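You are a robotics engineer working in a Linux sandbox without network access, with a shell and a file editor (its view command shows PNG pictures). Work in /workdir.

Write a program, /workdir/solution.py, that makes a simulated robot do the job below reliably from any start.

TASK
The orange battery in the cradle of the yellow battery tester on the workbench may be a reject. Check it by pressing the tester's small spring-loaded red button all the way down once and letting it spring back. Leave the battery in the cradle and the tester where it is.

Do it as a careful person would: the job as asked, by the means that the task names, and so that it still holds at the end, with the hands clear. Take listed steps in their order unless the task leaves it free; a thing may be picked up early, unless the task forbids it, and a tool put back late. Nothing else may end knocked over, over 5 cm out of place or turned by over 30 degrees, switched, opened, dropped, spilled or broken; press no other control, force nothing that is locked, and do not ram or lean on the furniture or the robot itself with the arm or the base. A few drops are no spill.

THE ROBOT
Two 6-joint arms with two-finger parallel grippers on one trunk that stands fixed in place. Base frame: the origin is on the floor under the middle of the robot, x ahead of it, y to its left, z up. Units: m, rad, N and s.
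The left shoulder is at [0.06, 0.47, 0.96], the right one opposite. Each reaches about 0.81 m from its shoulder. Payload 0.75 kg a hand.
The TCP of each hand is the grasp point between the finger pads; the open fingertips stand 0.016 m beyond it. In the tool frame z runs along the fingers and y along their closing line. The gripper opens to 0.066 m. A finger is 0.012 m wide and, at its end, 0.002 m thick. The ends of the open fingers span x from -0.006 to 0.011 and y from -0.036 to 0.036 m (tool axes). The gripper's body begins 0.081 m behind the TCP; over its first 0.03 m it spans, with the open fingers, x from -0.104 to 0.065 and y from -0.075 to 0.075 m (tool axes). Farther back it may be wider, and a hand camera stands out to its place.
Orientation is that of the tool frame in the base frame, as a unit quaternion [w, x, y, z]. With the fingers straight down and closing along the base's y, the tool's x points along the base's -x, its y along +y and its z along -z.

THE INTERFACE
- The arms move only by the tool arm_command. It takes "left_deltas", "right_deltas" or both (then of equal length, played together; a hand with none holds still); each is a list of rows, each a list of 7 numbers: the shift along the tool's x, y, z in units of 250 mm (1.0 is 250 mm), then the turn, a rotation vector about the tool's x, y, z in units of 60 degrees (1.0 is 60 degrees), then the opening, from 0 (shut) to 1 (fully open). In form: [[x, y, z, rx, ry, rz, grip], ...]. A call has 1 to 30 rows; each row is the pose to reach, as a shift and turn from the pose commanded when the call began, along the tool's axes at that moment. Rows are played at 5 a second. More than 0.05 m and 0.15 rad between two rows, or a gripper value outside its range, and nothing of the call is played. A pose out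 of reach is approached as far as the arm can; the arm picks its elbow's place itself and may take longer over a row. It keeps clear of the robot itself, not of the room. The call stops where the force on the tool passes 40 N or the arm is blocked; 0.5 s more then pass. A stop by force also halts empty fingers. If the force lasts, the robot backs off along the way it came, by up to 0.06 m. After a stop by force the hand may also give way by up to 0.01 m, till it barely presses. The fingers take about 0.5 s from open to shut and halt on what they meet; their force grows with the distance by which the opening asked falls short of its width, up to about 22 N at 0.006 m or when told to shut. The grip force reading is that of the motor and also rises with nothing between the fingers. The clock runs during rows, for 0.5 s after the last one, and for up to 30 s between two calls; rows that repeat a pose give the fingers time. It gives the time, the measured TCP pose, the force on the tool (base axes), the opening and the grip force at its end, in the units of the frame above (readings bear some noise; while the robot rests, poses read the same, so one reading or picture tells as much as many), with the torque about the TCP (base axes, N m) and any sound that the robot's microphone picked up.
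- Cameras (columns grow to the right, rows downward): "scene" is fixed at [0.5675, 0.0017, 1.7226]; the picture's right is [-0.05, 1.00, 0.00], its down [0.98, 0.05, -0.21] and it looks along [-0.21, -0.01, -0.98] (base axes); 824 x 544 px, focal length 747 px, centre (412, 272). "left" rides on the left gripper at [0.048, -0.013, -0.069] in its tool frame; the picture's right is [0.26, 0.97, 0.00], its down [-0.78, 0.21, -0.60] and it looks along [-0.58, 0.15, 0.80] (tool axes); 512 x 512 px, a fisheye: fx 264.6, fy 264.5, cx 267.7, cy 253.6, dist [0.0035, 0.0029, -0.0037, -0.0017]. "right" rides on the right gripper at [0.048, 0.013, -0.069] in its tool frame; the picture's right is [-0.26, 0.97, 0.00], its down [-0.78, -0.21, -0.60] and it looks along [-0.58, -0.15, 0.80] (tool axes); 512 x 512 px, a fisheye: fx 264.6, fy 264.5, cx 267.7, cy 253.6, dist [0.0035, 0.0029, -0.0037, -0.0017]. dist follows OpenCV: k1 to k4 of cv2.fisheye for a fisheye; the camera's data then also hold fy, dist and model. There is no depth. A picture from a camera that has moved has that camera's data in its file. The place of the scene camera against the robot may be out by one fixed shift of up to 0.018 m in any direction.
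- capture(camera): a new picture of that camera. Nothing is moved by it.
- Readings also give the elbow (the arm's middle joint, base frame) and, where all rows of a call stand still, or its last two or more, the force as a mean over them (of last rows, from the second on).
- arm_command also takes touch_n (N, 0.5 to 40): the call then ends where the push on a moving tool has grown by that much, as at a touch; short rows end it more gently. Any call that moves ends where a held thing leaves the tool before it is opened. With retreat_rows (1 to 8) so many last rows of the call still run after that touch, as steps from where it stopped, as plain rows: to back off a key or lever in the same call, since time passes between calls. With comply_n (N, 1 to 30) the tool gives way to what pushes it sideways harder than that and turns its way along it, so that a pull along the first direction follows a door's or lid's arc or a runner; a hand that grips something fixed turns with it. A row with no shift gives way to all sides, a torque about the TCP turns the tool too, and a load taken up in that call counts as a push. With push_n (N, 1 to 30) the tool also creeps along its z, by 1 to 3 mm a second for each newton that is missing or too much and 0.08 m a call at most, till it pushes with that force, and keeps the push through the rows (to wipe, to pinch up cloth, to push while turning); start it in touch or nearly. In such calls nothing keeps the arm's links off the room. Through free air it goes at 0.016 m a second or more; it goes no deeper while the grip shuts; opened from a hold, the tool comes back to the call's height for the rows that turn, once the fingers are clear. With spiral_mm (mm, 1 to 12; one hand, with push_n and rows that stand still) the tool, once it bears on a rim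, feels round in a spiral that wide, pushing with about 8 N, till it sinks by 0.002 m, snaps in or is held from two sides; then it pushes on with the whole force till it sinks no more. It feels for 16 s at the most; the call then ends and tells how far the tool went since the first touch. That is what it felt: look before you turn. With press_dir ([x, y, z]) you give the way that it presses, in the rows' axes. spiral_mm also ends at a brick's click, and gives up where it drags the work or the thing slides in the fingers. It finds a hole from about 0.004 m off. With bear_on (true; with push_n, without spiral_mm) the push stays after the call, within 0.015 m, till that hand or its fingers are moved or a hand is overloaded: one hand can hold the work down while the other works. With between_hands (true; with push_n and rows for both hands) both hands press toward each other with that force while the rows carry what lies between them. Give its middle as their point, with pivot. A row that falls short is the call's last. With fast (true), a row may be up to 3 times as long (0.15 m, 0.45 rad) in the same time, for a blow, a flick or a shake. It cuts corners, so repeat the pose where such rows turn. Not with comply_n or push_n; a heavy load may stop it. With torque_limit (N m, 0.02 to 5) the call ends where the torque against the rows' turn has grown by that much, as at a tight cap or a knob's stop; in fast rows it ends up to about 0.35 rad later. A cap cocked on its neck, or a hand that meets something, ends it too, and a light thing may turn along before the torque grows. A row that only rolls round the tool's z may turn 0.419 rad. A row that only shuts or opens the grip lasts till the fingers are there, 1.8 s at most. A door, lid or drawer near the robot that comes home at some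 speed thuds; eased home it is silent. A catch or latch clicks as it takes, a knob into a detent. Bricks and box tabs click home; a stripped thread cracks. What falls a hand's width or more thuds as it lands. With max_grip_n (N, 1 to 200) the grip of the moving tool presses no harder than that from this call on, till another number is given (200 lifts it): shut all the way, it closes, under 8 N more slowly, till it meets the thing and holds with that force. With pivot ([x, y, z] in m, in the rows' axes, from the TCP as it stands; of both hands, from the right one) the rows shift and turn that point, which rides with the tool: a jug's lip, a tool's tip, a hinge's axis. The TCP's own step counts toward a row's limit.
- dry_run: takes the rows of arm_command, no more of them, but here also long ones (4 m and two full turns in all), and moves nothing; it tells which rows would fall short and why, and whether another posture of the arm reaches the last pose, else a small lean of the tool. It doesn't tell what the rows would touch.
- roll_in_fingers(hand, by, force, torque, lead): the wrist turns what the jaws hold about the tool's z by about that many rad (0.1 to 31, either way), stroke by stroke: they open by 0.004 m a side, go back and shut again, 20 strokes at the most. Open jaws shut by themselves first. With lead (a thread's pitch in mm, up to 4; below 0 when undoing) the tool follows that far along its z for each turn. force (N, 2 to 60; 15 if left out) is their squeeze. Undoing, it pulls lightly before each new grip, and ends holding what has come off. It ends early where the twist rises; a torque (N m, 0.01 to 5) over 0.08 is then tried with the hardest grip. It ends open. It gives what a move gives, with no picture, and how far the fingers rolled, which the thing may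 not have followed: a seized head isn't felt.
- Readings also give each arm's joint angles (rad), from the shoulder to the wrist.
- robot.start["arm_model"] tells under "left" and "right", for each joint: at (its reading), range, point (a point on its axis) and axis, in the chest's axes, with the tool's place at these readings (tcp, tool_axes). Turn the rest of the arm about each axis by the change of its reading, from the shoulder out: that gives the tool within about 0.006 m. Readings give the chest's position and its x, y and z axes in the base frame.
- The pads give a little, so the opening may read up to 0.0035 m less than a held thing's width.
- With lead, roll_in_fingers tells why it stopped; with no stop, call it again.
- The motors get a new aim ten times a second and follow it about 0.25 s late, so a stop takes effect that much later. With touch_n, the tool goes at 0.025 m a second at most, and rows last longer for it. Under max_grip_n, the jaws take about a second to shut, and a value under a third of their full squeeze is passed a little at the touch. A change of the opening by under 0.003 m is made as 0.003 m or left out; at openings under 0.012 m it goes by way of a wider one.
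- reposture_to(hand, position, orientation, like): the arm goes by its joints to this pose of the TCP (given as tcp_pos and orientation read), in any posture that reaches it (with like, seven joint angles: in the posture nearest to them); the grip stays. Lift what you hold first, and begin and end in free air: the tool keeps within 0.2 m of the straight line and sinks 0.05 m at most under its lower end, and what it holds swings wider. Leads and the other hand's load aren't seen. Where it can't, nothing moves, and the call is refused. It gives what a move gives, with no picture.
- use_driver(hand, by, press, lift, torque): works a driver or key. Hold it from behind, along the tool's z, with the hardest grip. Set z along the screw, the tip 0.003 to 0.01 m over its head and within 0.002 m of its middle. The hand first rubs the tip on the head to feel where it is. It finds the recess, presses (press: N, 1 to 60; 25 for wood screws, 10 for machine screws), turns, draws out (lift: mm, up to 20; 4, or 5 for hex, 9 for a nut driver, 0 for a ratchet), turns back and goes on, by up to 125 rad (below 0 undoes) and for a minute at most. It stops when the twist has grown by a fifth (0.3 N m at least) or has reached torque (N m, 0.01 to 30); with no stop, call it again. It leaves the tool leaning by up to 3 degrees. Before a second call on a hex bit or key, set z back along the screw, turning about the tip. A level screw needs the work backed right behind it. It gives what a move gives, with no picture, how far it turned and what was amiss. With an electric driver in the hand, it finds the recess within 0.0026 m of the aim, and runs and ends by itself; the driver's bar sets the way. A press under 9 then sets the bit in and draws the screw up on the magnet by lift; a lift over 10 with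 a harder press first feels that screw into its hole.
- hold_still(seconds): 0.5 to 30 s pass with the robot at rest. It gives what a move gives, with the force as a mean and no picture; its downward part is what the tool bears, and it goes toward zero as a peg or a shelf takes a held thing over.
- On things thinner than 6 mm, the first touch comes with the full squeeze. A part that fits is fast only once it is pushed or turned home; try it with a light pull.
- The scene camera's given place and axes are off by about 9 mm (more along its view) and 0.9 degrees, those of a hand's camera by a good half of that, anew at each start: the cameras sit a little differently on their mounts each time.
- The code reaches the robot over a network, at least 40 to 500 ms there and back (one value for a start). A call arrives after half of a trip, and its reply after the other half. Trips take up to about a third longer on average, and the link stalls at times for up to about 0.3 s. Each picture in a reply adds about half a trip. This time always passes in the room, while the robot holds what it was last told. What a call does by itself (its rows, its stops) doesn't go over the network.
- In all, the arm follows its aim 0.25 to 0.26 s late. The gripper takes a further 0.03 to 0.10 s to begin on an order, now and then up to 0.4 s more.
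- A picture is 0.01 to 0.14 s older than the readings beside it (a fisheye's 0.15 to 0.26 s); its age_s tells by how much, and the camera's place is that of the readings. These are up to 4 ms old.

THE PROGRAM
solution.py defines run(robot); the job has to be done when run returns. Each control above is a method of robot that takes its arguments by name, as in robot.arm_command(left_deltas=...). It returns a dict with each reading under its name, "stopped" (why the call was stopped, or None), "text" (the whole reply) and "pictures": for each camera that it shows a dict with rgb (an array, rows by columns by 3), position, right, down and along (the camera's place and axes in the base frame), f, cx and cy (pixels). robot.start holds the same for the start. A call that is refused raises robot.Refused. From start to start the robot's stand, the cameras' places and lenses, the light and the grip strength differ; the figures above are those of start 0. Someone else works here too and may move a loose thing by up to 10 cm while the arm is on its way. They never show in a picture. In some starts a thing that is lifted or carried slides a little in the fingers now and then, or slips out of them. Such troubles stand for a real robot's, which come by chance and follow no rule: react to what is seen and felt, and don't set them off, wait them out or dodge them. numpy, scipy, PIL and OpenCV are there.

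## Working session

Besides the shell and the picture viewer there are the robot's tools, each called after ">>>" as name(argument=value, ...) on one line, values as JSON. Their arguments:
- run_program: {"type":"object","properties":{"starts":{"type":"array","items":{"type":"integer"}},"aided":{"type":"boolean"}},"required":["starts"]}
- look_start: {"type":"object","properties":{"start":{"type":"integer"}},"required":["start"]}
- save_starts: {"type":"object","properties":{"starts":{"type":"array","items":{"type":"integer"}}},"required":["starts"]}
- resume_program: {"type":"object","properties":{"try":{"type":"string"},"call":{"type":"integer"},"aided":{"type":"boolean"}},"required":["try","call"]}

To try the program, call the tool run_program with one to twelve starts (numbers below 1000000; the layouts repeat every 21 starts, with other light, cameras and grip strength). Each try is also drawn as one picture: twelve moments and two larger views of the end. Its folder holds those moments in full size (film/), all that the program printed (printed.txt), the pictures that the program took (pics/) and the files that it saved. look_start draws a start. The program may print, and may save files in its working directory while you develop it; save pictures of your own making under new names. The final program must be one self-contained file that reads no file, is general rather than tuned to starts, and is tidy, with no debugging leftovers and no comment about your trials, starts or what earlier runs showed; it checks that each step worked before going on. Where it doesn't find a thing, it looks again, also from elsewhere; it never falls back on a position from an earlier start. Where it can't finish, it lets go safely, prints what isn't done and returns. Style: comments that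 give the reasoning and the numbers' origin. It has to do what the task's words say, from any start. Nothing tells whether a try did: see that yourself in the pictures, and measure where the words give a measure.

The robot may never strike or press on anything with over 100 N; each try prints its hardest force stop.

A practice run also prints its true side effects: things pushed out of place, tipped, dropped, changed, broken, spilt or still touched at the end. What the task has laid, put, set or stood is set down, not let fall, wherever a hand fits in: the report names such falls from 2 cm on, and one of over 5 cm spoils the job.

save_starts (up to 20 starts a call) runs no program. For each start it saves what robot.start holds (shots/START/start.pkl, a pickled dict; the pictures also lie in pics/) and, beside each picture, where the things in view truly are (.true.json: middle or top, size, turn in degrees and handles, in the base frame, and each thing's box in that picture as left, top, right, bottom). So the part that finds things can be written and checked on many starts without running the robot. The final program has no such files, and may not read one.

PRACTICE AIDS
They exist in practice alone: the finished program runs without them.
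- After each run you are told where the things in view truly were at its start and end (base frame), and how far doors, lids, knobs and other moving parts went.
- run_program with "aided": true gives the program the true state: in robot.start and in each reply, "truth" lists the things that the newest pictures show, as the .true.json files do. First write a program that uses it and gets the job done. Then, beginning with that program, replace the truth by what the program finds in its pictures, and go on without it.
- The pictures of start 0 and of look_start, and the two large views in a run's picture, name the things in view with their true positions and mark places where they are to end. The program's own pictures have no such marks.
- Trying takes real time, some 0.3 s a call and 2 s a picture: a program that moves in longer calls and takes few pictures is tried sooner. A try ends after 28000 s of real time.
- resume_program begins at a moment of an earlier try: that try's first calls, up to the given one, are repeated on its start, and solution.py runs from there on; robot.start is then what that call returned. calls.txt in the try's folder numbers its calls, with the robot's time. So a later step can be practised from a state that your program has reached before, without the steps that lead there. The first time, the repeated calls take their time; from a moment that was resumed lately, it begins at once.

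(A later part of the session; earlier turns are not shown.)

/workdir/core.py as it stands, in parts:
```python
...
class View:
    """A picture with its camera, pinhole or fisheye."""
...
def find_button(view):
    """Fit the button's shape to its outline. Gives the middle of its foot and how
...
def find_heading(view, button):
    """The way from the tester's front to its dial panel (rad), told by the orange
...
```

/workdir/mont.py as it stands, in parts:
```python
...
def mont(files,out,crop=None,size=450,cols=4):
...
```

```bash
cd /workdir && ls && cat core.py
```

```text
a.png
ana.py
b.png
col.py
core.py
exp2.py
fing.pkl
fing0.py
fing1.py
fing2.pkl
fing2.py
kin.py
m0.png
m1.png
m2.png
m3.png
m4.png
mont.py
pics
runs
shots
solution.py
start0
summ.py
t1.pkl
t1.py
t1v.py
t2.py
t3.py
tips0.py
vis.py
z.png
z2.png
zoom.py
"""Press the red button of the yellow battery tester all the way down, once.

The button is 18 mm across, while the arm's readings and the cameras' mounts can
each be out by more than its radius. So the scene camera only says where to go.
The rest is steered by the hand camera, which sees fingertip and button in the
same picture, so that neither error enters their distance.
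"""
from collections import namedtuple

import cv2
import numpy as np
from scipy.ndimage import map_coordinates
from scipy.optimize import least_squares, minimize
from scipy.spatial.transform import Rotation

UP = np.array([0.0, 0.0, 1.0])

# The tester's dimensions (m). The button is a cylinder with a rounded rim.
BUTTON_RADIUS = 0.009
BUTTON_RIM = 0.001
BUTTON_HEIGHT = 0.010
BUTTON_TRAVEL = 0.005

# Corners of a shut finger's outline as its hand's camera sees it (tool frame, m):
# a point of the outer edge, the two corners of the end, a point of the inner edge.
FINGER = np.array([[0.0138, 0.0089, -0.0040],
                   [0.0095, 0.0005, 0.0165],
                   [-0.0004, 0.0001, 0.0155],
                   [-0.0106, 0.0028, -0.0140]])
# The corner of the fingers' ends that is lowest when the hand leans forward
# (from the gripper's data: they reach to x = 0.011 and z = 0.016).
TIP = np.array([0.011, 0.0, 0.016])

Button = namedtuple("Button", "foot height")
Plan = namedtuple("Plan", "cost side orientation ahead")


class Trouble(Exception):
    """A step has failed; the text says how."""


def unit(vectors):
    return vectors / np.maximum(np.linalg.norm(vectors, axis=-1, keepdims=True), 1e-12)


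def level(vector):
    return vector * [1.0, 1.0, 0.0]


def rotation_of(quaternion):
    w, x, y, z = quaternion
    return Rotation.from_quat([x, y, z, w]).as_matrix()


# ---------------------------------------------------------------- pictures

class View:
    """A picture with its camera, pinhole or fisheye."""

    def __init__(self, picture):
        self.rgb = picture["rgb"].astype(np.float32)
        self.position = np.array(picture["position"], float)
        self.axes = np.array([picture["right"], picture["down"], picture["along"]], float)
        self.focal = np.array([picture["f"], picture.get("fy", picture["f"])])
        self.centre = np.array([picture["cx"], picture["cy"]])
        # One table of picture radius against angle off the axis serves both ways.
        self.angles = np.linspace(0.0, 1.4, 281)
        if picture.get("model") == "fisheye":
            self.radii = self.angles * np.polyval([*picture["dist"][::-1], 1.0], self.angles ** 2)
        else:
            self.radii = np.tan(self.angles)

    def pixels(self, local):
        """Pixels of points given in the camera's frame."""
        off_axis = np.maximum(np.linalg.norm(local[..., :2], axis=-1), 1e-9)
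        radius = np.interp(np.arctan2(off_axis, local[..., 2]), self.angles, self.radii)
        return self.centre + self.focal * local[..., :2] * (radius / off_axis)[..., None]

    def project(self, points):
        """Pixels of points given in the base frame."""
        return self.pixels((points - self.position) @ self.axes.T)

    def rays(self, pixels):
        """Directions of pixels in the base frame."""
        flat = (pixels - self.centre) / self.focal
        angle = np.interp(np.linalg.norm(flat, axis=-1, keepdims=True), self.radii, self.angles)
        return np.concatenate([unit(flat) * np.sin(angle), np.cos(angle)], axis=-1) @ self.axes

    def colours(self):
        """Masks by hue, which shade leaves alone. The limits lie midway between
        the button's red (3 degrees), the battery's orange (22) and the case's yellow (38)."""
        smooth = cv2.GaussianBlur(self.rgb, (0, 0), 1.0) / 255
        hue, saturation, value = cv2.split(cv2.cvtColor(smooth, cv2.COLOR_RGB2HSV))
        hue = (hue + 180) % 360 - 180
        coloured = (saturation > 0.4) & (value > 0.08)
        return {"red": coloured & (hue > -20) & (hue < 11),
                "orange": coloured & (hue >= 11) & (hue < 34),
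                "yellow": coloured & (hue > 26) & (hue < 62)}


def capture(robot, camera):
    return View(robot.capture(camera=camera)["pictures"][camera])


def sample(image, pixels):
    return map_coordinates(image, [pixels[..., 1], pixels[..., 0]], order=1, mode="nearest")


def disc(radius):
    return cv2.getStructuringElement(cv2.MORPH_ELLIPSE, (2 * radius + 1, 2 * radius + 1))


def hull_sides(points):
    """Outward normals and offsets of the sides of the points' convex hull."""
    corners = points[cv2.convexHull(points.astype(np.float32), returnPoints=False)[:, 0]]
    normals = unit(np.roll(corners, -1, axis=0) - corners)[:, ::-1] * [1, -1]
    normals *= np.sign(((corners - corners.mean(axis=0)) * normals).sum(axis=1))[:, None]
    return normals, (normals * corners).sum(axis=1)


# ---------------------------------------------------------------- the tester

def red_patch(view):
    """The red patch that is best ringed by yellow, with that yellow's colour; or None."""
    masks = view.colours()
    red = cv2.morphologyEx(masks["red"].astype(np.uint8), cv2.MORPH_OPEN, disc(2))
    count, labels, stats, _ = cv2.connectedComponentsWithStats(red)
    # From a low angle the cradle and the fingers may hide half of the ring.
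    best, best_share = None, 0.4
    for label in range(1, count):
        area = stats[label, cv2.CC_STAT_AREA]
        # The button covers 30 px from 2 m (scene) and 5000 px from 0.06 m (hand).
        if 30 <= area <= 5000:
            patch = (labels == label).astype(np.uint8)
            ring = cv2.dilate(patch, disc(3 + int(0.15 * np.sqrt(area)))) > cv2.dilate(patch, disc(2))
            share = masks["yellow"][ring].mean()
            if share > best_share:
                best = patch, np.median(view.rgb[ring & masks["yellow"]], axis=0)
                best_share = share
    return best


def patch_outline(view, patch, yellow):
    """Points round the patch, to a fraction of a pixel: its width gives the distance."""
    r, g, b = cv2.split(cv2.GaussianBlur(view.rgb, (0, 0), 0.7))
    # This mix is zero for the case's yellow, the black cradle and white highlights.
    redness = (r - g) - (yellow[0] - yellow[1]) / (yellow[1] - yellow[2]) * (g - b)
    inside = cv2.findNonZero(patch)[:, 0].astype(float)
    middle = inside.mean(axis=0)
    turn = np.linspace(0, 2 * np.pi, 72, endpoint=False)
    spokes = np.c_[np.cos(turn), np.sin(turn)]
    normals, offsets = hull_sides(inside - middle)
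    reach = (offsets / np.maximum(spokes @ normals.T, 1e-6)).min(axis=1)
    # The edge is where the redness falls most steeply, within a few pixels of the mask's.
    steps = reach[:, None] + np.arange(-3.0, 4.01, 0.1)
    inner, outer = (sample(redness, middle + (steps + side)[..., None] * spokes[:, None])
                    for side in (-0.8, 0.8))
    fall = inner - outer
    weight = np.maximum(fall - 0.7 * fall.max(axis=1, keepdims=True), 0) + 1e-9
    return middle + np.average(steps, axis=1, weights=weight)[:, None] * spokes


def button_corners(foot, height, lean):
    turn = np.linspace(0, 2 * np.pi, 40, endpoint=False)
    circle = np.c_[np.cos(turn), np.sin(turn), np.zeros_like(turn)]
    corners = np.vstack([circle * BUTTON_RADIUS,
                         circle * BUTTON_RADIUS + (height - BUTTON_RIM) * UP,
                         circle * (BUTTON_RADIUS - BUTTON_RIM) + height * UP])
    return foot + Rotation.from_rotvec([*lean, 0.0]).apply(corners)


def find_button(view):
    """Fit the button's shape to its outline. Gives the middle of its foot and how
    far it stands out of the case (None where the view can't tell); or None."""
    found = red_patch(view)
    if found is None:
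        return None
    outline = patch_outline(view, *found)
    rays = view.rays(outline)
    ray = unit(rays.mean(axis=0))
    width = np.ptp(rays @ unit(np.cross(ray, UP)))
    guess = view.position + ray * 2 * BUTTON_RADIUS / width - BUTTON_HEIGHT / 2 * UP

    # From under 35 degrees the glossy top mirrors the yellow case, and the
    # fingertip covers it. Then only the walls and the foot are used.
    low = -ray[2] < np.sin(np.radians(35))
    if low:
        upward = unit(view.project(guess + 0.001 * UP) - view.project(guess))
        outward = unit(np.roll(outline, -2, axis=0) - np.roll(outline, 2, axis=0))[:, ::-1] * [1, -1]
        outline = outline[outward @ upward < 0.25]

    def misfit(p):
        normals, offsets = hull_sides(view.project(button_corners(p[:3], p[3], p[4:])))
        # Worth 0.3 px each: 3 mm of height, and the 4 degrees that a hand may be out.
        return np.r_[(outline @ normals.T - offsets).max(axis=1),
                     0.3 * (p[3] - BUTTON_HEIGHT) / 0.003, 0.3 * p[4:] / np.radians(4)]

    fit = least_squares(misfit, [*guess, BUTTON_HEIGHT, 0.0, 0.0], loss="soft_l1", f_scale=0.4,
                        x_scale=[0.001] * 4 + [0.05] * 2, max_nfev=40)
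    # Something else, or a partly hidden button, leaves the outline a pixel or more off.
    if np.median(np.abs(fit.fun)) > 0.7:
        return None
    return Button(fit.x[:3], None if low else fit.x[3])


def find_heading(view, button):
    """The way from the tester's front to its dial panel (rad), told by the orange
    battery in its black cradle; or None if these aren't seen beside the button."""
    masks = view.colours()
    brightness = view.rgb.max(axis=2)
    masks["black"] = brightness < 0.5 * sample(brightness, view.project(button.foot[None]))
    # From the button's foot, x toward the panel: the battery lies along y from 27 to
    # 77 mm, the cradle's walls 15 mm to its sides, the case's front 34 mm before it.
    row = np.linspace(0.035, 0.062, 7)
    spots = {"orange": [(-0.002, y, 0.012) for y in row],
             "black": [(-0.002 + side, y, 0.009) for y in row for side in (-0.013, 0.013)],
             "yellow": [(-0.028, y, 0.0) for y in row]}
    headings = np.radians(np.arange(-180, 180, 2))
    score = np.zeros(len(headings))
    for colour, points in spots.items():
        placed = np.array([Rotation.from_euler("z", heading).apply(points) for heading in headings])
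        mask = cv2.GaussianBlur(masks[colour].astype(np.float32), (0, 0), 1.0)
        score += sample(mask, view.project(button.foot + placed)).mean(axis=1) / len(spots)
    # The wooden bench passes for orange, and the case round the button for yellow: 2/3 at best.
    return headings[score.argmax()] if score.max() > 0.7 else None


def find_tester(view):
    button = find_button(view)
    heading = None if button is None else find_heading(view, button)
    return None if heading is None else (button.foot, heading)


# ---------------------------------------------------------------- the hands

def locate_fingers(views, axes, origin, opening):
    """Where the TCP truly lies in the hand camera's frame, from the open fingers'
    outline; or None. axes and origin are the tool's, as given, in that frame."""
    # The grey fingers stand still in the pictures while the warmer room averages out.
    warmth = np.mean([view.rgb[..., 0] - 0.5 * view.rgb[..., 2] for view in views], axis=0)
    warmth = cv2.GaussianBlur(warmth, (0, 0), 1.0).clip(0) + 10
    points, onward = [], []
    for side in (-1, 1):
        corners = (FINGER + [0, opening / 2, 0]) * [1, side, 1] @ axes.T
        for a, b, count in zip(corners, corners[1:], (10, 6, 10)):
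            points += list(a + np.linspace(0.12, 0.88, count)[:, None] * (b - a))
            onward += [0.01 * side * (b - a)] * count

    def both_sides(origins, gap):
        """The warmth so many pixels outside and inside the outline."""
        placed = np.array(points) + origins[..., None, :]
        at = views[0].pixels(placed)
        outward = gap * unit(views[0].pixels(placed + onward) - at)[..., ::-1] * [-1, 1]
        return sample(warmth, at + outward), sample(warmth, at - outward)

    # The mount is out by about 3 mm across the view and 6 mm along it: search 4 times that.
    across, deep = np.linspace(-0.013, 0.013, 27), np.linspace(-0.024, 0.024, 25)
    grid = origin + np.stack(np.meshgrid(across, across, deep), axis=-1).reshape(-1, 3)
    rough = grid[np.log(np.divide(*both_sides(grid, 3.0))).clip(-0.5, 0.5).mean(axis=1).argmax()]
    contrast = np.maximum(np.subtract(*both_sides(rough, 4.0)), 15)
    simplex = rough + 0.001 * np.vstack([np.zeros(3), np.eye(3)])
    fine = minimize(lambda place: -(np.subtract(*both_sides(place, 1.2)) / contrast).mean(), rough,
                    method="Nelder-Mead", options={"initial_simplex": simplex, "xatol": 2e-5}).x
    # A true fit has an edge along nearly all of the outline.
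    return fine if np.mean(np.divide(*both_sides(fine, 2.0)) > 1.15) > 0.85 else None


class Hand:
    """One arm with its camera."""

    def __init__(self, robot, side):
        self.robot, self.side, self.reply = robot, side, robot.start
        self.home = self.position, self.orientation
        self.grip = 1.0
        self.tip_in_camera = None

    @property
    def position(self):
        return np.array(self.reply[self.side + "_tcp_pos"])

    @property
    def orientation(self):
        return rotation_of(self.reply[self.side + "_orientation"])

    @property
    def force(self):
        return np.array(self.reply[self.side + "_ft_force"])

    def move(self, shift, turn=np.zeros(3), row_length=0.008):
        """Shift the aim (base axes) and turn it (tool axes). False if the call was stopped."""
        shift = self.orientation.T @ shift
        # Up to 28 rows of at most 0.1 rad. Two more repeat the last, since the
        # arm and then the picture are each about 0.25 s late.
        count = int(np.clip(np.ceil(max(np.linalg.norm(shift) / row_length,
                                        np.linalg.norm(turn) / 0.1)), 1, 28))
        whole = np.r_[shift / 0.25, turn / np.radians(60)]
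        rows = [[*(whole * min(row / count, 1.0)).tolist(), self.grip] for row in range(1, count + 3)]
        self.reply = self.robot.arm_command(**{self.side + "_deltas": rows})
        return not self.reply["stopped"]

    def travel(self, position, orientation, part=1.0):
        """Go this part of the way to a pose in free air."""
        turn = Rotation.from_matrix(self.orientation.T @ orientation).as_rotvec()
        if not self.move(part * (position - self.position), part * turn, row_length=0.02):
            raise Trouble(f"the {self.side} arm was stopped on its way")

    def set_grip(self, grip):
        self.grip = grip
        # The fingers take 0.5 s and may begin 0.5 s late: allow one more call.
        for _ in range(2):
            self.move(np.zeros(3))
            if abs(self.reply[self.side + "_opening"] - grip * self.robot.start[self.side + "_opening"]) < 0.002:
                return
        raise Trouble(f"the {self.side} fingers don't move as told")

    def look(self):
        return capture(self.robot, self.side)

    def calibrate(self, views):
        """Find the fingertip in the camera's frame from pictures of the open fingers."""
        start = self.robot.start
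        given = View(start["pictures"][self.side])
        position, orientation = self.home
        axes = given.axes @ orientation
        origin = locate_fingers([given, *views], axes, given.axes @ (position - given.position),
                                start[self.side + "_opening"])
        if origin is None:
            raise Trouble("the fingers aren't made out in the hand's pictures")
        self.tip_in_camera = origin + axes @ TIP

    def sight(self):
        """The button, and the way from the fingertip to the middle of its unpressed top; or None."""
        for _ in range(2):
            view = self.look()
            button = find_button(view)
            if button is not None:
                tip = view.position + self.tip_in_camera @ view.axes
                return button, button.foot + BUTTON_HEIGHT * UP - tip
        return None

    def go_home(self):
        """Rise first where the hand is low, so that the way back passes over everything."""
        position, orientation = self.home
        if self.position[2] < position[2] - 0.06:
            back = unit(level(position - self.position))
            self.move(0.06 * UP + 0.02 * back)
        if np.linalg.norm(position - self.position) > 0.03:
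            self.travel(position, orientation)


def plan_press(start, side, foot, heading):
    """The best way for this arm to hold its hand on the button; or None.

    The hand leans forward to gain reach. More lean brings the hand and its camera
    down toward the bench; less stretches the arm, whose friction then reads as a
    force near the 40 N stop.
    """
    model = start["arm_model"][side]
    shoulder, elbow, wrist = np.array(model["point"])[[1, 3, 5]]
    stretched = np.linalg.norm(elbow - shoulder) + np.linalg.norm(wrist - elbow)
    wrist_in_tool = [0.0, 0.0, -np.linalg.norm(model["tcp"] - wrist)]
    shoulder = start["chest position"] + shoulder @ np.array(start["chest axes"])
    plans = []
    # The button is open to the front and to its own side; the cradle and the panel bar the rest.
    for bearing in heading + np.radians(np.arange(0, 71, 2)):
        # At 62 degrees the camera is level with the fingertip but for 7 mm.
        for lean in np.arange(36, 63):
            orientation = Rotation.from_euler("ZY", [bearing, np.pi - np.radians(lean)]).as_matrix()
            at_wrist = foot + BUTTON_HEIGHT * UP + orientation @ (wrist_in_tool - TIP)
            stretch = np.linalg.norm(at_wrist - shoulder) / stretched
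            if stretch < 0.98:
                # Each term is 1 where it begins to matter: 94 % stretch, 54 degrees of lean.
                cost = (max(stretch - 0.875, 0) / 0.065) ** 2 + ((lean - 36) / 18) ** 2
                plans.append(Plan(cost, side, orientation, unit(level(orientation[:, 2]))))
    return min(plans, key=lambda plan: plan.cost, default=None)


# ---------------------------------------------------------------- the job

def search(robot, hands):
    """The button's foot and the tester's heading, from wherever they can be seen."""
    for camera in ("scene", "right", "left", "scene"):
        tester = find_tester(capture(robot, camera))
        if tester is not None:
            return tester
    # Carry each hand's camera out over the bench, at its safe height, and swing it round.
    for hand in hands.values():
        position, orientation = hand.home
        for bearing in (0, 30, -30):
            turn = Rotation.from_euler("ZY", [bearing, -15], degrees=True).as_matrix()
            hand.travel(position + [0.15, 0.0, 0.03], turn @ orientation)
            tester = find_tester(hand.look()) or find_tester(capture(robot, "scene"))
            if tester is not None:
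                break
        hand.go_home()
        if tester is not None:
            return tester
    raise Trouble("the tester's button isn't seen")


def go_to_lookout(hand, plan, foot):
    """Bring the shut fingers 0.12 m over the button's foot and 0.07 m short of it:
    clear of the 0.07 m panel even if the first estimate is 0.04 m out."""
    lookout = foot + 0.12 * UP - 0.07 * plan.ahead - plan.orientation @ TIP
    hand.set_grip(1.0)
    views = []
    for part in (1 / 3, 1 / 2, 1.0):
        hand.travel(lookout, plan.orientation, part)
        views.append(hand.look())
    hand.calibrate(views)
    hand.set_grip(0.0)


def close_in(hand, plan):
    """Steer the fingertip onto the button. Returns the last sight, at most 3 mm over it."""
    # Coming from short and above keeps the shoulder turning one way, so its friction doesn't show.
    expected = None
    for step in range(25):
        sight = hand.sight()
        if sight is None:
            raise Trouble("the hand's camera doesn't see the button")
        button, way = sight
        if expected is not None and np.linalg.norm(button.foot - expected) > 0.02:
            raise Trouble("the tester has been moved")
        expected = button.foot
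        gap = -way[2]
        aside = level(way) - 0.001 * plan.ahead
        miss = np.linalg.norm(aside)
        if gap < 0.003:
            if miss > 0.005:
                raise Trouble("the fingertip came down beside the button's middle")
            return sight
        if gap > 0.07:
            shift = aside - 0.02 * plan.ahead - (gap - 0.05) * UP
        elif gap > 0.035:
            shift = aside - 0.004 * plan.ahead - (gap - 0.027) * UP
        elif miss > 0.0025 and gap > 0.008:
            shift = 0.8 * aside - 0.001 * UP
        elif miss > 0.004:
            shift = 0.8 * aside + 0.015 * UP
        else:
            shift = 0.5 * aside - max(0.003, 0.4 * gap) * UP
        if not hand.move(shift):
            raise Trouble("the arm was stopped over the button")
    raise Trouble("the fingertip doesn't settle over the button")


def press(hand, sight):
    """Lower the aim step by step till the button is down and yields no more."""
    step = 0.003
    depths = [sight[1][2]]
    for _ in range(25):
        before = hand.position[2]
        if not hand.move(-step * UP):
            break
        sight = hand.sight()
        depths.append(sight[1][2] if sight else depths[-1] + before - hand.position[2])
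        if len(depths) > 3 and depths[-1] > 0.7 * BUTTON_TRAVEL and depths[-1] - depths[-4] < 0.0005:
            return True, step * (len(depths) - 1)
    return False, step * (len(depths) - 1)


def run(robot):
    hands = {side: Hand(robot, side) for side in ("right", "left")}
    foot, heading = search(robot, hands)
    plans = [plan_press(robot.start, side, foot, heading) for side in hands]
    plan = min(filter(None, plans), key=lambda plan: plan.cost)
    hand = hands[plan.side]
    go_to_lookout(hand, plan, foot)
    sight = close_in(hand, plan)
    done, pushed = press(hand, sight)
    hand.move((pushed + 0.045) * UP)
    print(done, pushed, hand.sight())
    hand.move(0.03 * UP - 0.02 * plan.ahead)
    print(hand.sight())
    hand.go_home()
    print(foot, heading, search(robot, hands))
```

```bash
cd /workdir && cat t2.py && cat t3.py && cat mont.py && cat solution.py | head -150
```

```text
import pickle,json,time,glob
from core import *
np.set_printoptions(precision=1,suppress=True,linewidth=200)
E=[]
for s in range(40):
    d=pickle.load(open(f'shots/{s}/start.pkl','rb'))
    B=np.array([x for x in json.load(open(f'shots/{s}/pics/000_scene.true.json'))['things'] if x['name']=='battery test button'][0]['handles'][0])-0.01*UP
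    line=f'{s}'
    for c in ('scene','right','left'):
        v=View(d['pictures'][c]);b=find_button(v)
        if b is None: line+=' | none';continue
        h=find_heading(v,b);line+=f' | {(b.foot-B)*1e3} {None if h is None else round(np.degrees(h))}'
        if c=='scene':E.append((b.foot-B)*1e3)
    if s<14 or 'None' in line[:35]: print(line)
print(len(E),np.mean(E,0),np.std(E,0),np.abs(E).max(0))
for s in (0,1,2):
    d=pickle.load(open(f'shots/{s}/start.pkl','rb'));f,h=find_tester(View(d['pictures']['scene']))
    for side in('right','left'):
        t0=time.time();p=plan_press(d,side,f,h)
        print(s,side,p and (round(p.cost,2),np.degrees(np.arccos(-p.orientation[2,2])).round(),np.degrees(np.arctan2(p.ahead[1],p.ahead[0])).round(),p.orientation[:,0]),round(time.time()-t0,2))
O=pickle.load(open('t1.pkl','rb'))
for s in (0,1,5,6,7,8,9,10,11,14):
    row=[]
    for (ss,k),(f,tb,w,now) in O.items():
        if ss!=s or k in('mid','look'):continue
        w=View(dict(rgb=w.rgb,position=w.position,right=w.axes[0],down=w.axes[1],along=w.axes[2],f=264.6,fy=264.5,cx=267.7,cy=253.6,model='fisheye',dist=[0.0035,0.0029,-0.0037,-0.0017]))
        b=find_button(w)
        if b is None: row.append(f'{k}:None');continue
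        way=(b.foot+0.01*UP-tb)*1e3
        if s in(1,5,6,9) and (now[0]>0 or k in('app0.018','press3')): row.append(f'{k}:{way}/{now[0]*1e3:.1f}')
        elif b.height: row.append(f'h{b.height*1e3:.1f}')
    print(s,' '.join(row))
import pickle,json,core,re
import numpy as np
np.set_printoptions(precision=1,suppress=True,linewidth=200)
src=open('core.py').read()
SC=[(pickle.load(open(f'shots/{s}/start.pkl','rb'))['pictures']['scene'],np.array([x for x in json.load(open(f'shots/{s}/pics/000_scene.true.json'))['things'] if x['name']=='battery test button'][0]['handles'][0])-[0,0,0.01]) for s in range(40)]
H={}
for s in (0,1,5,6,7,8,9,10,11,14):
    H[s]={t:r['pictures']['right'] for t,_,_,r in pickle.load(open(f'runs/004_start{s}/log.pkl','rb')) if 'right' in r.get('pictures',{})}
for gam,rim in ((1,.001),(1.6,.001),(2.2,.001),(2.2,.002)):
    g={}
    exec(src.replace("r, g, b = cv2.split(cv2.GaussianBlur(view.rgb, (0, 0), 0.7))",f"r, g, b = cv2.split(cv2.GaussianBlur(view.rgb**{gam}, (0, 0), 0.7));yellow=yellow**{gam}").replace("BUTTON_RIM = 0.001",f"BUTTON_RIM = {rim}"),g)
    E=np.array([g['find_button'](g['View'](p)).foot-B for p,B in SC])*1e3
    out=[];hs=[];near=[]
    for s,P in H.items():
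        V={k:g['View'](P[k]) for k in ('shut','app0.03','press1','press4')};b={k:g['find_button'](v) for k,v in V.items()}
        c={k:V[k].axes@(b[k].foot-V[k].position) for k in V}
        out.append([np.linalg.norm(c[k]-c['press4'])/np.linalg.norm(V[k].position-V['press4'].position) for k in('shut','app0.03')]);hs.append(b['shut'].height);near.append(np.linalg.norm(c['press4']))
    print(gam,rim,'scene',E.mean(0),E.std(0),'seen/read motion %',np.mean(out,0)*100,np.std(out,0)*100,'h',np.round(np.mean(hs)*1e3,2),'near',np.round(np.mean(near)*1e3,2))
import sys,cv2,numpy as np,glob,os
def mont(files,out,crop=None,size=450,cols=4):
    ims=[]
    for f in files:
        im=cv2.imread(f)
        if crop: im=im[crop[1]:crop[3],crop[0]:crop[2]]
        im=cv2.resize(im,(size,int(size*im.shape[0]/im.shape[1])),interpolation=cv2.INTER_CUBIC)
        cv2.putText(im,f.split('/')[1][-9:]+' '+os.path.basename(f)[:3],(5,20),0,0.6,(255,255,255),2)
        ims.append(im)
    while len(ims)%cols: ims.append(np.zeros_like(ims[0]))
    cv2.imwrite(out,np.vstack([np.hstack(ims[i:i+cols]) for i in range(0,len(ims),cols)]))
import numpy as np, pickle, cv2
from scipy.spatial.transform import Rotation as Rot

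LOG=[]
def quat(q): return Rot.from_quat([q[1],q[2],q[3],q[0]]).as_matrix()
def lean(az,tilt):
    down=np.diag([-1.,1,-1])
    return Rot.from_euler('z',az).as_matrix()@Rot.from_euler('y',-tilt).as_matrix()@down

class Arm:
    def __init__(s,robot):
        s.r=robot; s.last=robot.start
        s.p=np.array(s.last['right_tcp_pos']); s.R=quat(s.last['right_orientation']); s.g=1.0
    def rows(s,p,R,step,hold=0):
        d=s.R.T@(p-s.p); w=Rot.from_matrix(s.R.T@R).as_rotvec()
        n=int(max(1,np.ceil(np.linalg.norm(d)/step),np.ceil(np.linalg.norm(w)/0.1)))
        rows=[[*(d*k/n/0.25),*(w*k/n/np.radians(60)),s.g] for k in range(1,n+1)]
        rows+= [rows[-1]]*hold
        return [[float(v) for v in r] for r in rows]
    def go(s,p,R=None,step=0.025,hold=0,tag='',**kw):
        R=s.R if R is None else R
        s.last=s.r.arm_command(right_deltas=s.rows(p,R,step,hold),**kw)
        s.p=np.array(p); s.R=R
        m=np.array(s.last['right_tcp_pos'])
        e=Rot.from_matrix(quat(s.last['right_orientation'])@R.T).as_rotvec()
        if 0: print(tag,'t',s.last['time_s'],'cmd',s.p.round(4),'err mm',((m-s.p)*1000).round(1),'rot',np.degrees(e).round(1),'F',s.last['right_ft_force'],s.last['stopped'],list(s.last.get('pictures',{})),[t['now'] for t in s.last.get('truth',[]) if t['name']=='battery test button'] if isinstance(s.last.get('truth'),list) else type(s.last.get('truth')))
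        LOG.append((tag,s.p.copy(),s.R.copy(),s.last))
    def cap(s,c='right',tag=''):
        r=s.r.capture(camera=c); LOG.append((tag,s.p.copy(),s.R.copy(),r)); return r

def now(r): return [t['now'] for t in r.get('truth',[]) if t['name']=='battery test button']
def run(robot):
    things=robot.start['truth']
    B=np.array([t for t in things if t['name']=='battery test button'][0]['handles'][0])
    a=Arm(robot)
    LOG.append(('start',a.p,a.R,robot.start))
    sh=np.array([0.06,-0.47,0.96])
    az=np.arctan2(B[1]-sh[1],B[0]-sh[0]); D=np.hypot(*(B-sh)[:2])
    tip=np.array([0.011,0,0.016])
    for tilt in np.radians(np.arange(40,58,1)):
        R=lean(az,tilt)
        if np.linalg.norm(B-R@tip-0.2*R[:,2]-sh)<0.55: break
    print('tilt',np.degrees(tilt),'az',np.degrees(az))
    z=R[:,2]; out=np.array([np.cos(az),np.sin(az),0])
    p=B-R@tip-0.07*out+[0,0,0.11]
    Rm=a.R@Rot.from_rotvec(0.5*Rot.from_matrix(a.R.T@R).as_rotvec()).as_matrix()
    a.go((a.p+p)/2,Rm,hold=2,tag='mid'); a.cap(tag='mid')
    a.go(p,R,hold=2,tag='look'); a.cap(tag='look'); a.cap('scene',tag='scene')
    a.g=0.0
    a.go(p,R,hold=3,tag='shut'); a.cap(tag='shut')
    for back,up in [(0.02,0.05),(0.0,0.03),(0,0.018)]:
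        want=B-R@tip-back*out+[0,0,up]
        a.go(want+(a.p-np.array(a.last['right_tcp_pos'])),hold=2,step=0.008,tag=f'app{back},{up}')
        a.cap(tag=f'app{up}')
    n=0
    for k in range(16):
        a.go(a.p+[0,0,-0.003],hold=2,tag=f'press{k}')
        r=a.cap(tag=f'press{k}')
        if now(r) and now(r)[0]>0.0048: n+=1
        if a.last['stopped'] or n>=3: break
    a.go(a.p+[0,0,0.04]-0.01*out,hold=2,step=0.008,tag='up')
    a.cap(tag='up')
    pickle.dump(LOG,open('log.pkl','wb'))
```

```bash
cd /workdir && cat > t3.py <<'EOF'
import pickle,json,core,re
import numpy as np
np.set_printoptions(precision=1,suppress=True,linewidth=200)
src=open('core.py').read()
SC=[(pickle.load(open(f'shots/{s}/start.pkl','rb'))['pictures']['scene'],np.array([x for x in json.load(open(f'shots/{s}/pics/000_scene.true.json'))['things'] if x['name']=='battery test button'][0]['handles'][0])-[0,0,0.01]) for s in range(40)]
H={}
for s in (0,1,5,6,7,8,9,10,11,14):
    H[s]={t:r['pictures']['right'] for t,_,_,r in pickle.load(open(f'runs/004_start{s}/log.pkl','rb')) if 'right' in r.get('pictures',{})}
for w in (0,.2,.35,.5):
    g={}
    exec(src.replace("np.average(steps, axis=1, weights=weight)[:, None]",f"({w}+np.average(steps, axis=1, weights=weight))[:, None]"),g)
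    E=np.array([g['find_button'](g['View'](p)).foot-B for p,B in SC])*1e3
    out=[];hs=[];near=[]
    for s,P in H.items():
        V={k:g['View'](P[k]) for k in ('shut','app0.03','press1','press4')};b={k:g['find_button'](v) for k,v in V.items()}
        c={k:V[k].axes@(b[k].foot-V[k].position) for k in V}
        out.append([np.linalg.norm(c[k]-c['press4'])/np.linalg.norm(V[k].position-V['press4'].position) for k in('shut','app0.03')]);hs.append(b['shut'].height);near.append(np.linalg.norm(c['press4']))
    print(w,'scene',E.mean(0),E.std(0),np.abs(E).max(0),'seen/read motion %',np.mean(out,0)*100,np.std(out,0)*100,'h',np.round(np.mean(hs)*1e3,2),'near',np.round(np.mean(near)*1e3,2))
EOF
python3 t3.py
```

```text
0 scene [  5.5  -3.6 -51.7] [11.6 15.7 18.4] [ 31.8  39.3 106.7] seen/read motion % [103.5  98.8] [1.6 1.4] h 8.84 near 96.05
0.2 scene [  3.7  -3.  -31.7] [10.8 14.  16.6] [25.7 32.  75.8] seen/read motion % [101.2  97.9] [1.5 1.4] h 8.79 near 95.35
0.35 scene [  2.4  -2.6 -17.3] [10.4 13.1 15.6] [24.2 28.9 59.3] seen/read motion % [99.6 97.2] [1.6 1.4] h 8.77 near 94.83
0.5 scene [ 1.1 -2.2 -3.4] [10.1 12.6 14.9] [23.1 26.6 43.8] seen/read motion % [98.  96.5] [1.6 1.5] h 8.75 near 94.31
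```

View /workdir/start0/pics/000_scene.png

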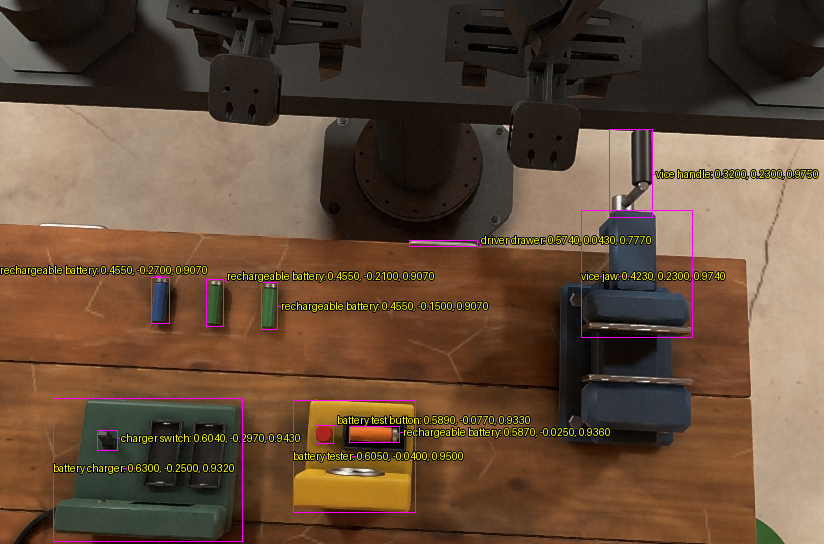

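```bash
cd /workdir && python3 - <<'EOF'
import re
s=open('core.py').read()
s=s.replace("""    return middle + np.average(steps, axis=1, weights=weight)[:, None] * spokes""","""    # Blur lets the brighter yellow eat about 0.4 px into the red.
    return middle + (np.average(steps, axis=1, weights=weight) + 0.4)[:, None] * spokes""")
open('core.py','w').write(s)
EOF
cat > t4.py <<'EOF'
import pickle,json,time
from core import *
import core
np.set_printoptions(precision=2,suppress=True,linewidth=200)
for s in (0,1,5,6,7,8,9,10,11,14):
    L=pickle.load(open(f'runs/004_start{s}/log.pkl','rb'))
    row=[]
    for t,_,_,r in L:
        if t in('mid','look','shut','app0.05','scene','up') and r.get('pictures'):
            v=View(list(r['pictures'].values())[0]);b=find_button(v)
            if b is None: row.append(f'{t}:None');continue
            h=find_heading(v,b)
            row.append(f'{t}:{None if h is None else round(np.degrees(h))}')
    print(s,row)
EOF
python3 t4.py; ls runs/004_start0/pics | head -30; python3 -c "
from mont import mont
import glob
fs=[]
for s in (0,1,5,6):
    p=sorted(glob.glob(f'runs/004_start{s}/pics/*right.png')); fs+=p[:3]
    fs+=sorted(glob.glob(f'runs/004_start{s}/pics/*right.png'))[4:5]
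mont(fs,'m0.png',size=400)
"
```

```text
0 ['mid:8', 'look:2', 'scene:-2', 'shut:2', 'app0.05:2', 'up:12']
1 ['mid:12', 'look:4', 'scene:0', 'shut:4', 'app0.05:2', 'up:-72']
5 ['mid:18', 'look:4', 'scene:0', 'shut:4', 'app0.05:2', 'up:-78']
6 ['mid:10', 'look:4', 'scene:2', 'shut:4', 'app0.05:4', 'up:-72']
7 ['mid:12', 'look:8', 'scene:0', 'shut:8', 'app0.05:8', 'up:-60']
8 ['mid:8', 'look:0', 'scene:0', 'shut:0', 'app0.05:-2', 'up:-82']
9 ['mid:162', 'look:4', 'scene:-2', 'shut:4', 'app0.05:2', 'up:-68']
10 ['mid:162', 'look:4', 'scene:-2', 'shut:4', 'app0.05:4', 'up:-80']
11 ['mid:8', 'look:0', 'scene:2', 'shut:2', 'app0.05:0', 'up:-48']
14 ['mid:16', 'look:6', 'scene:-2', 'shut:6', 'app0.05:6', 'up:102']
000_left.json
000_left.png
000_right.json
000_right.png
000_scene.json
000_scene.png
002_right.json
002_right.png
005_right.json
005_right.png
006_scene.json
006_scene.png
008_right.json
008_right.png
011_right.json
011_right.png
013_right.json
013_right.png
015_right.json
015_right.png
018_right.json
018_right.png
020_right.json
020_right.png
022_right.json
022_right.png
025_right.json
025_right.png
027_right.json
027_right.png
```

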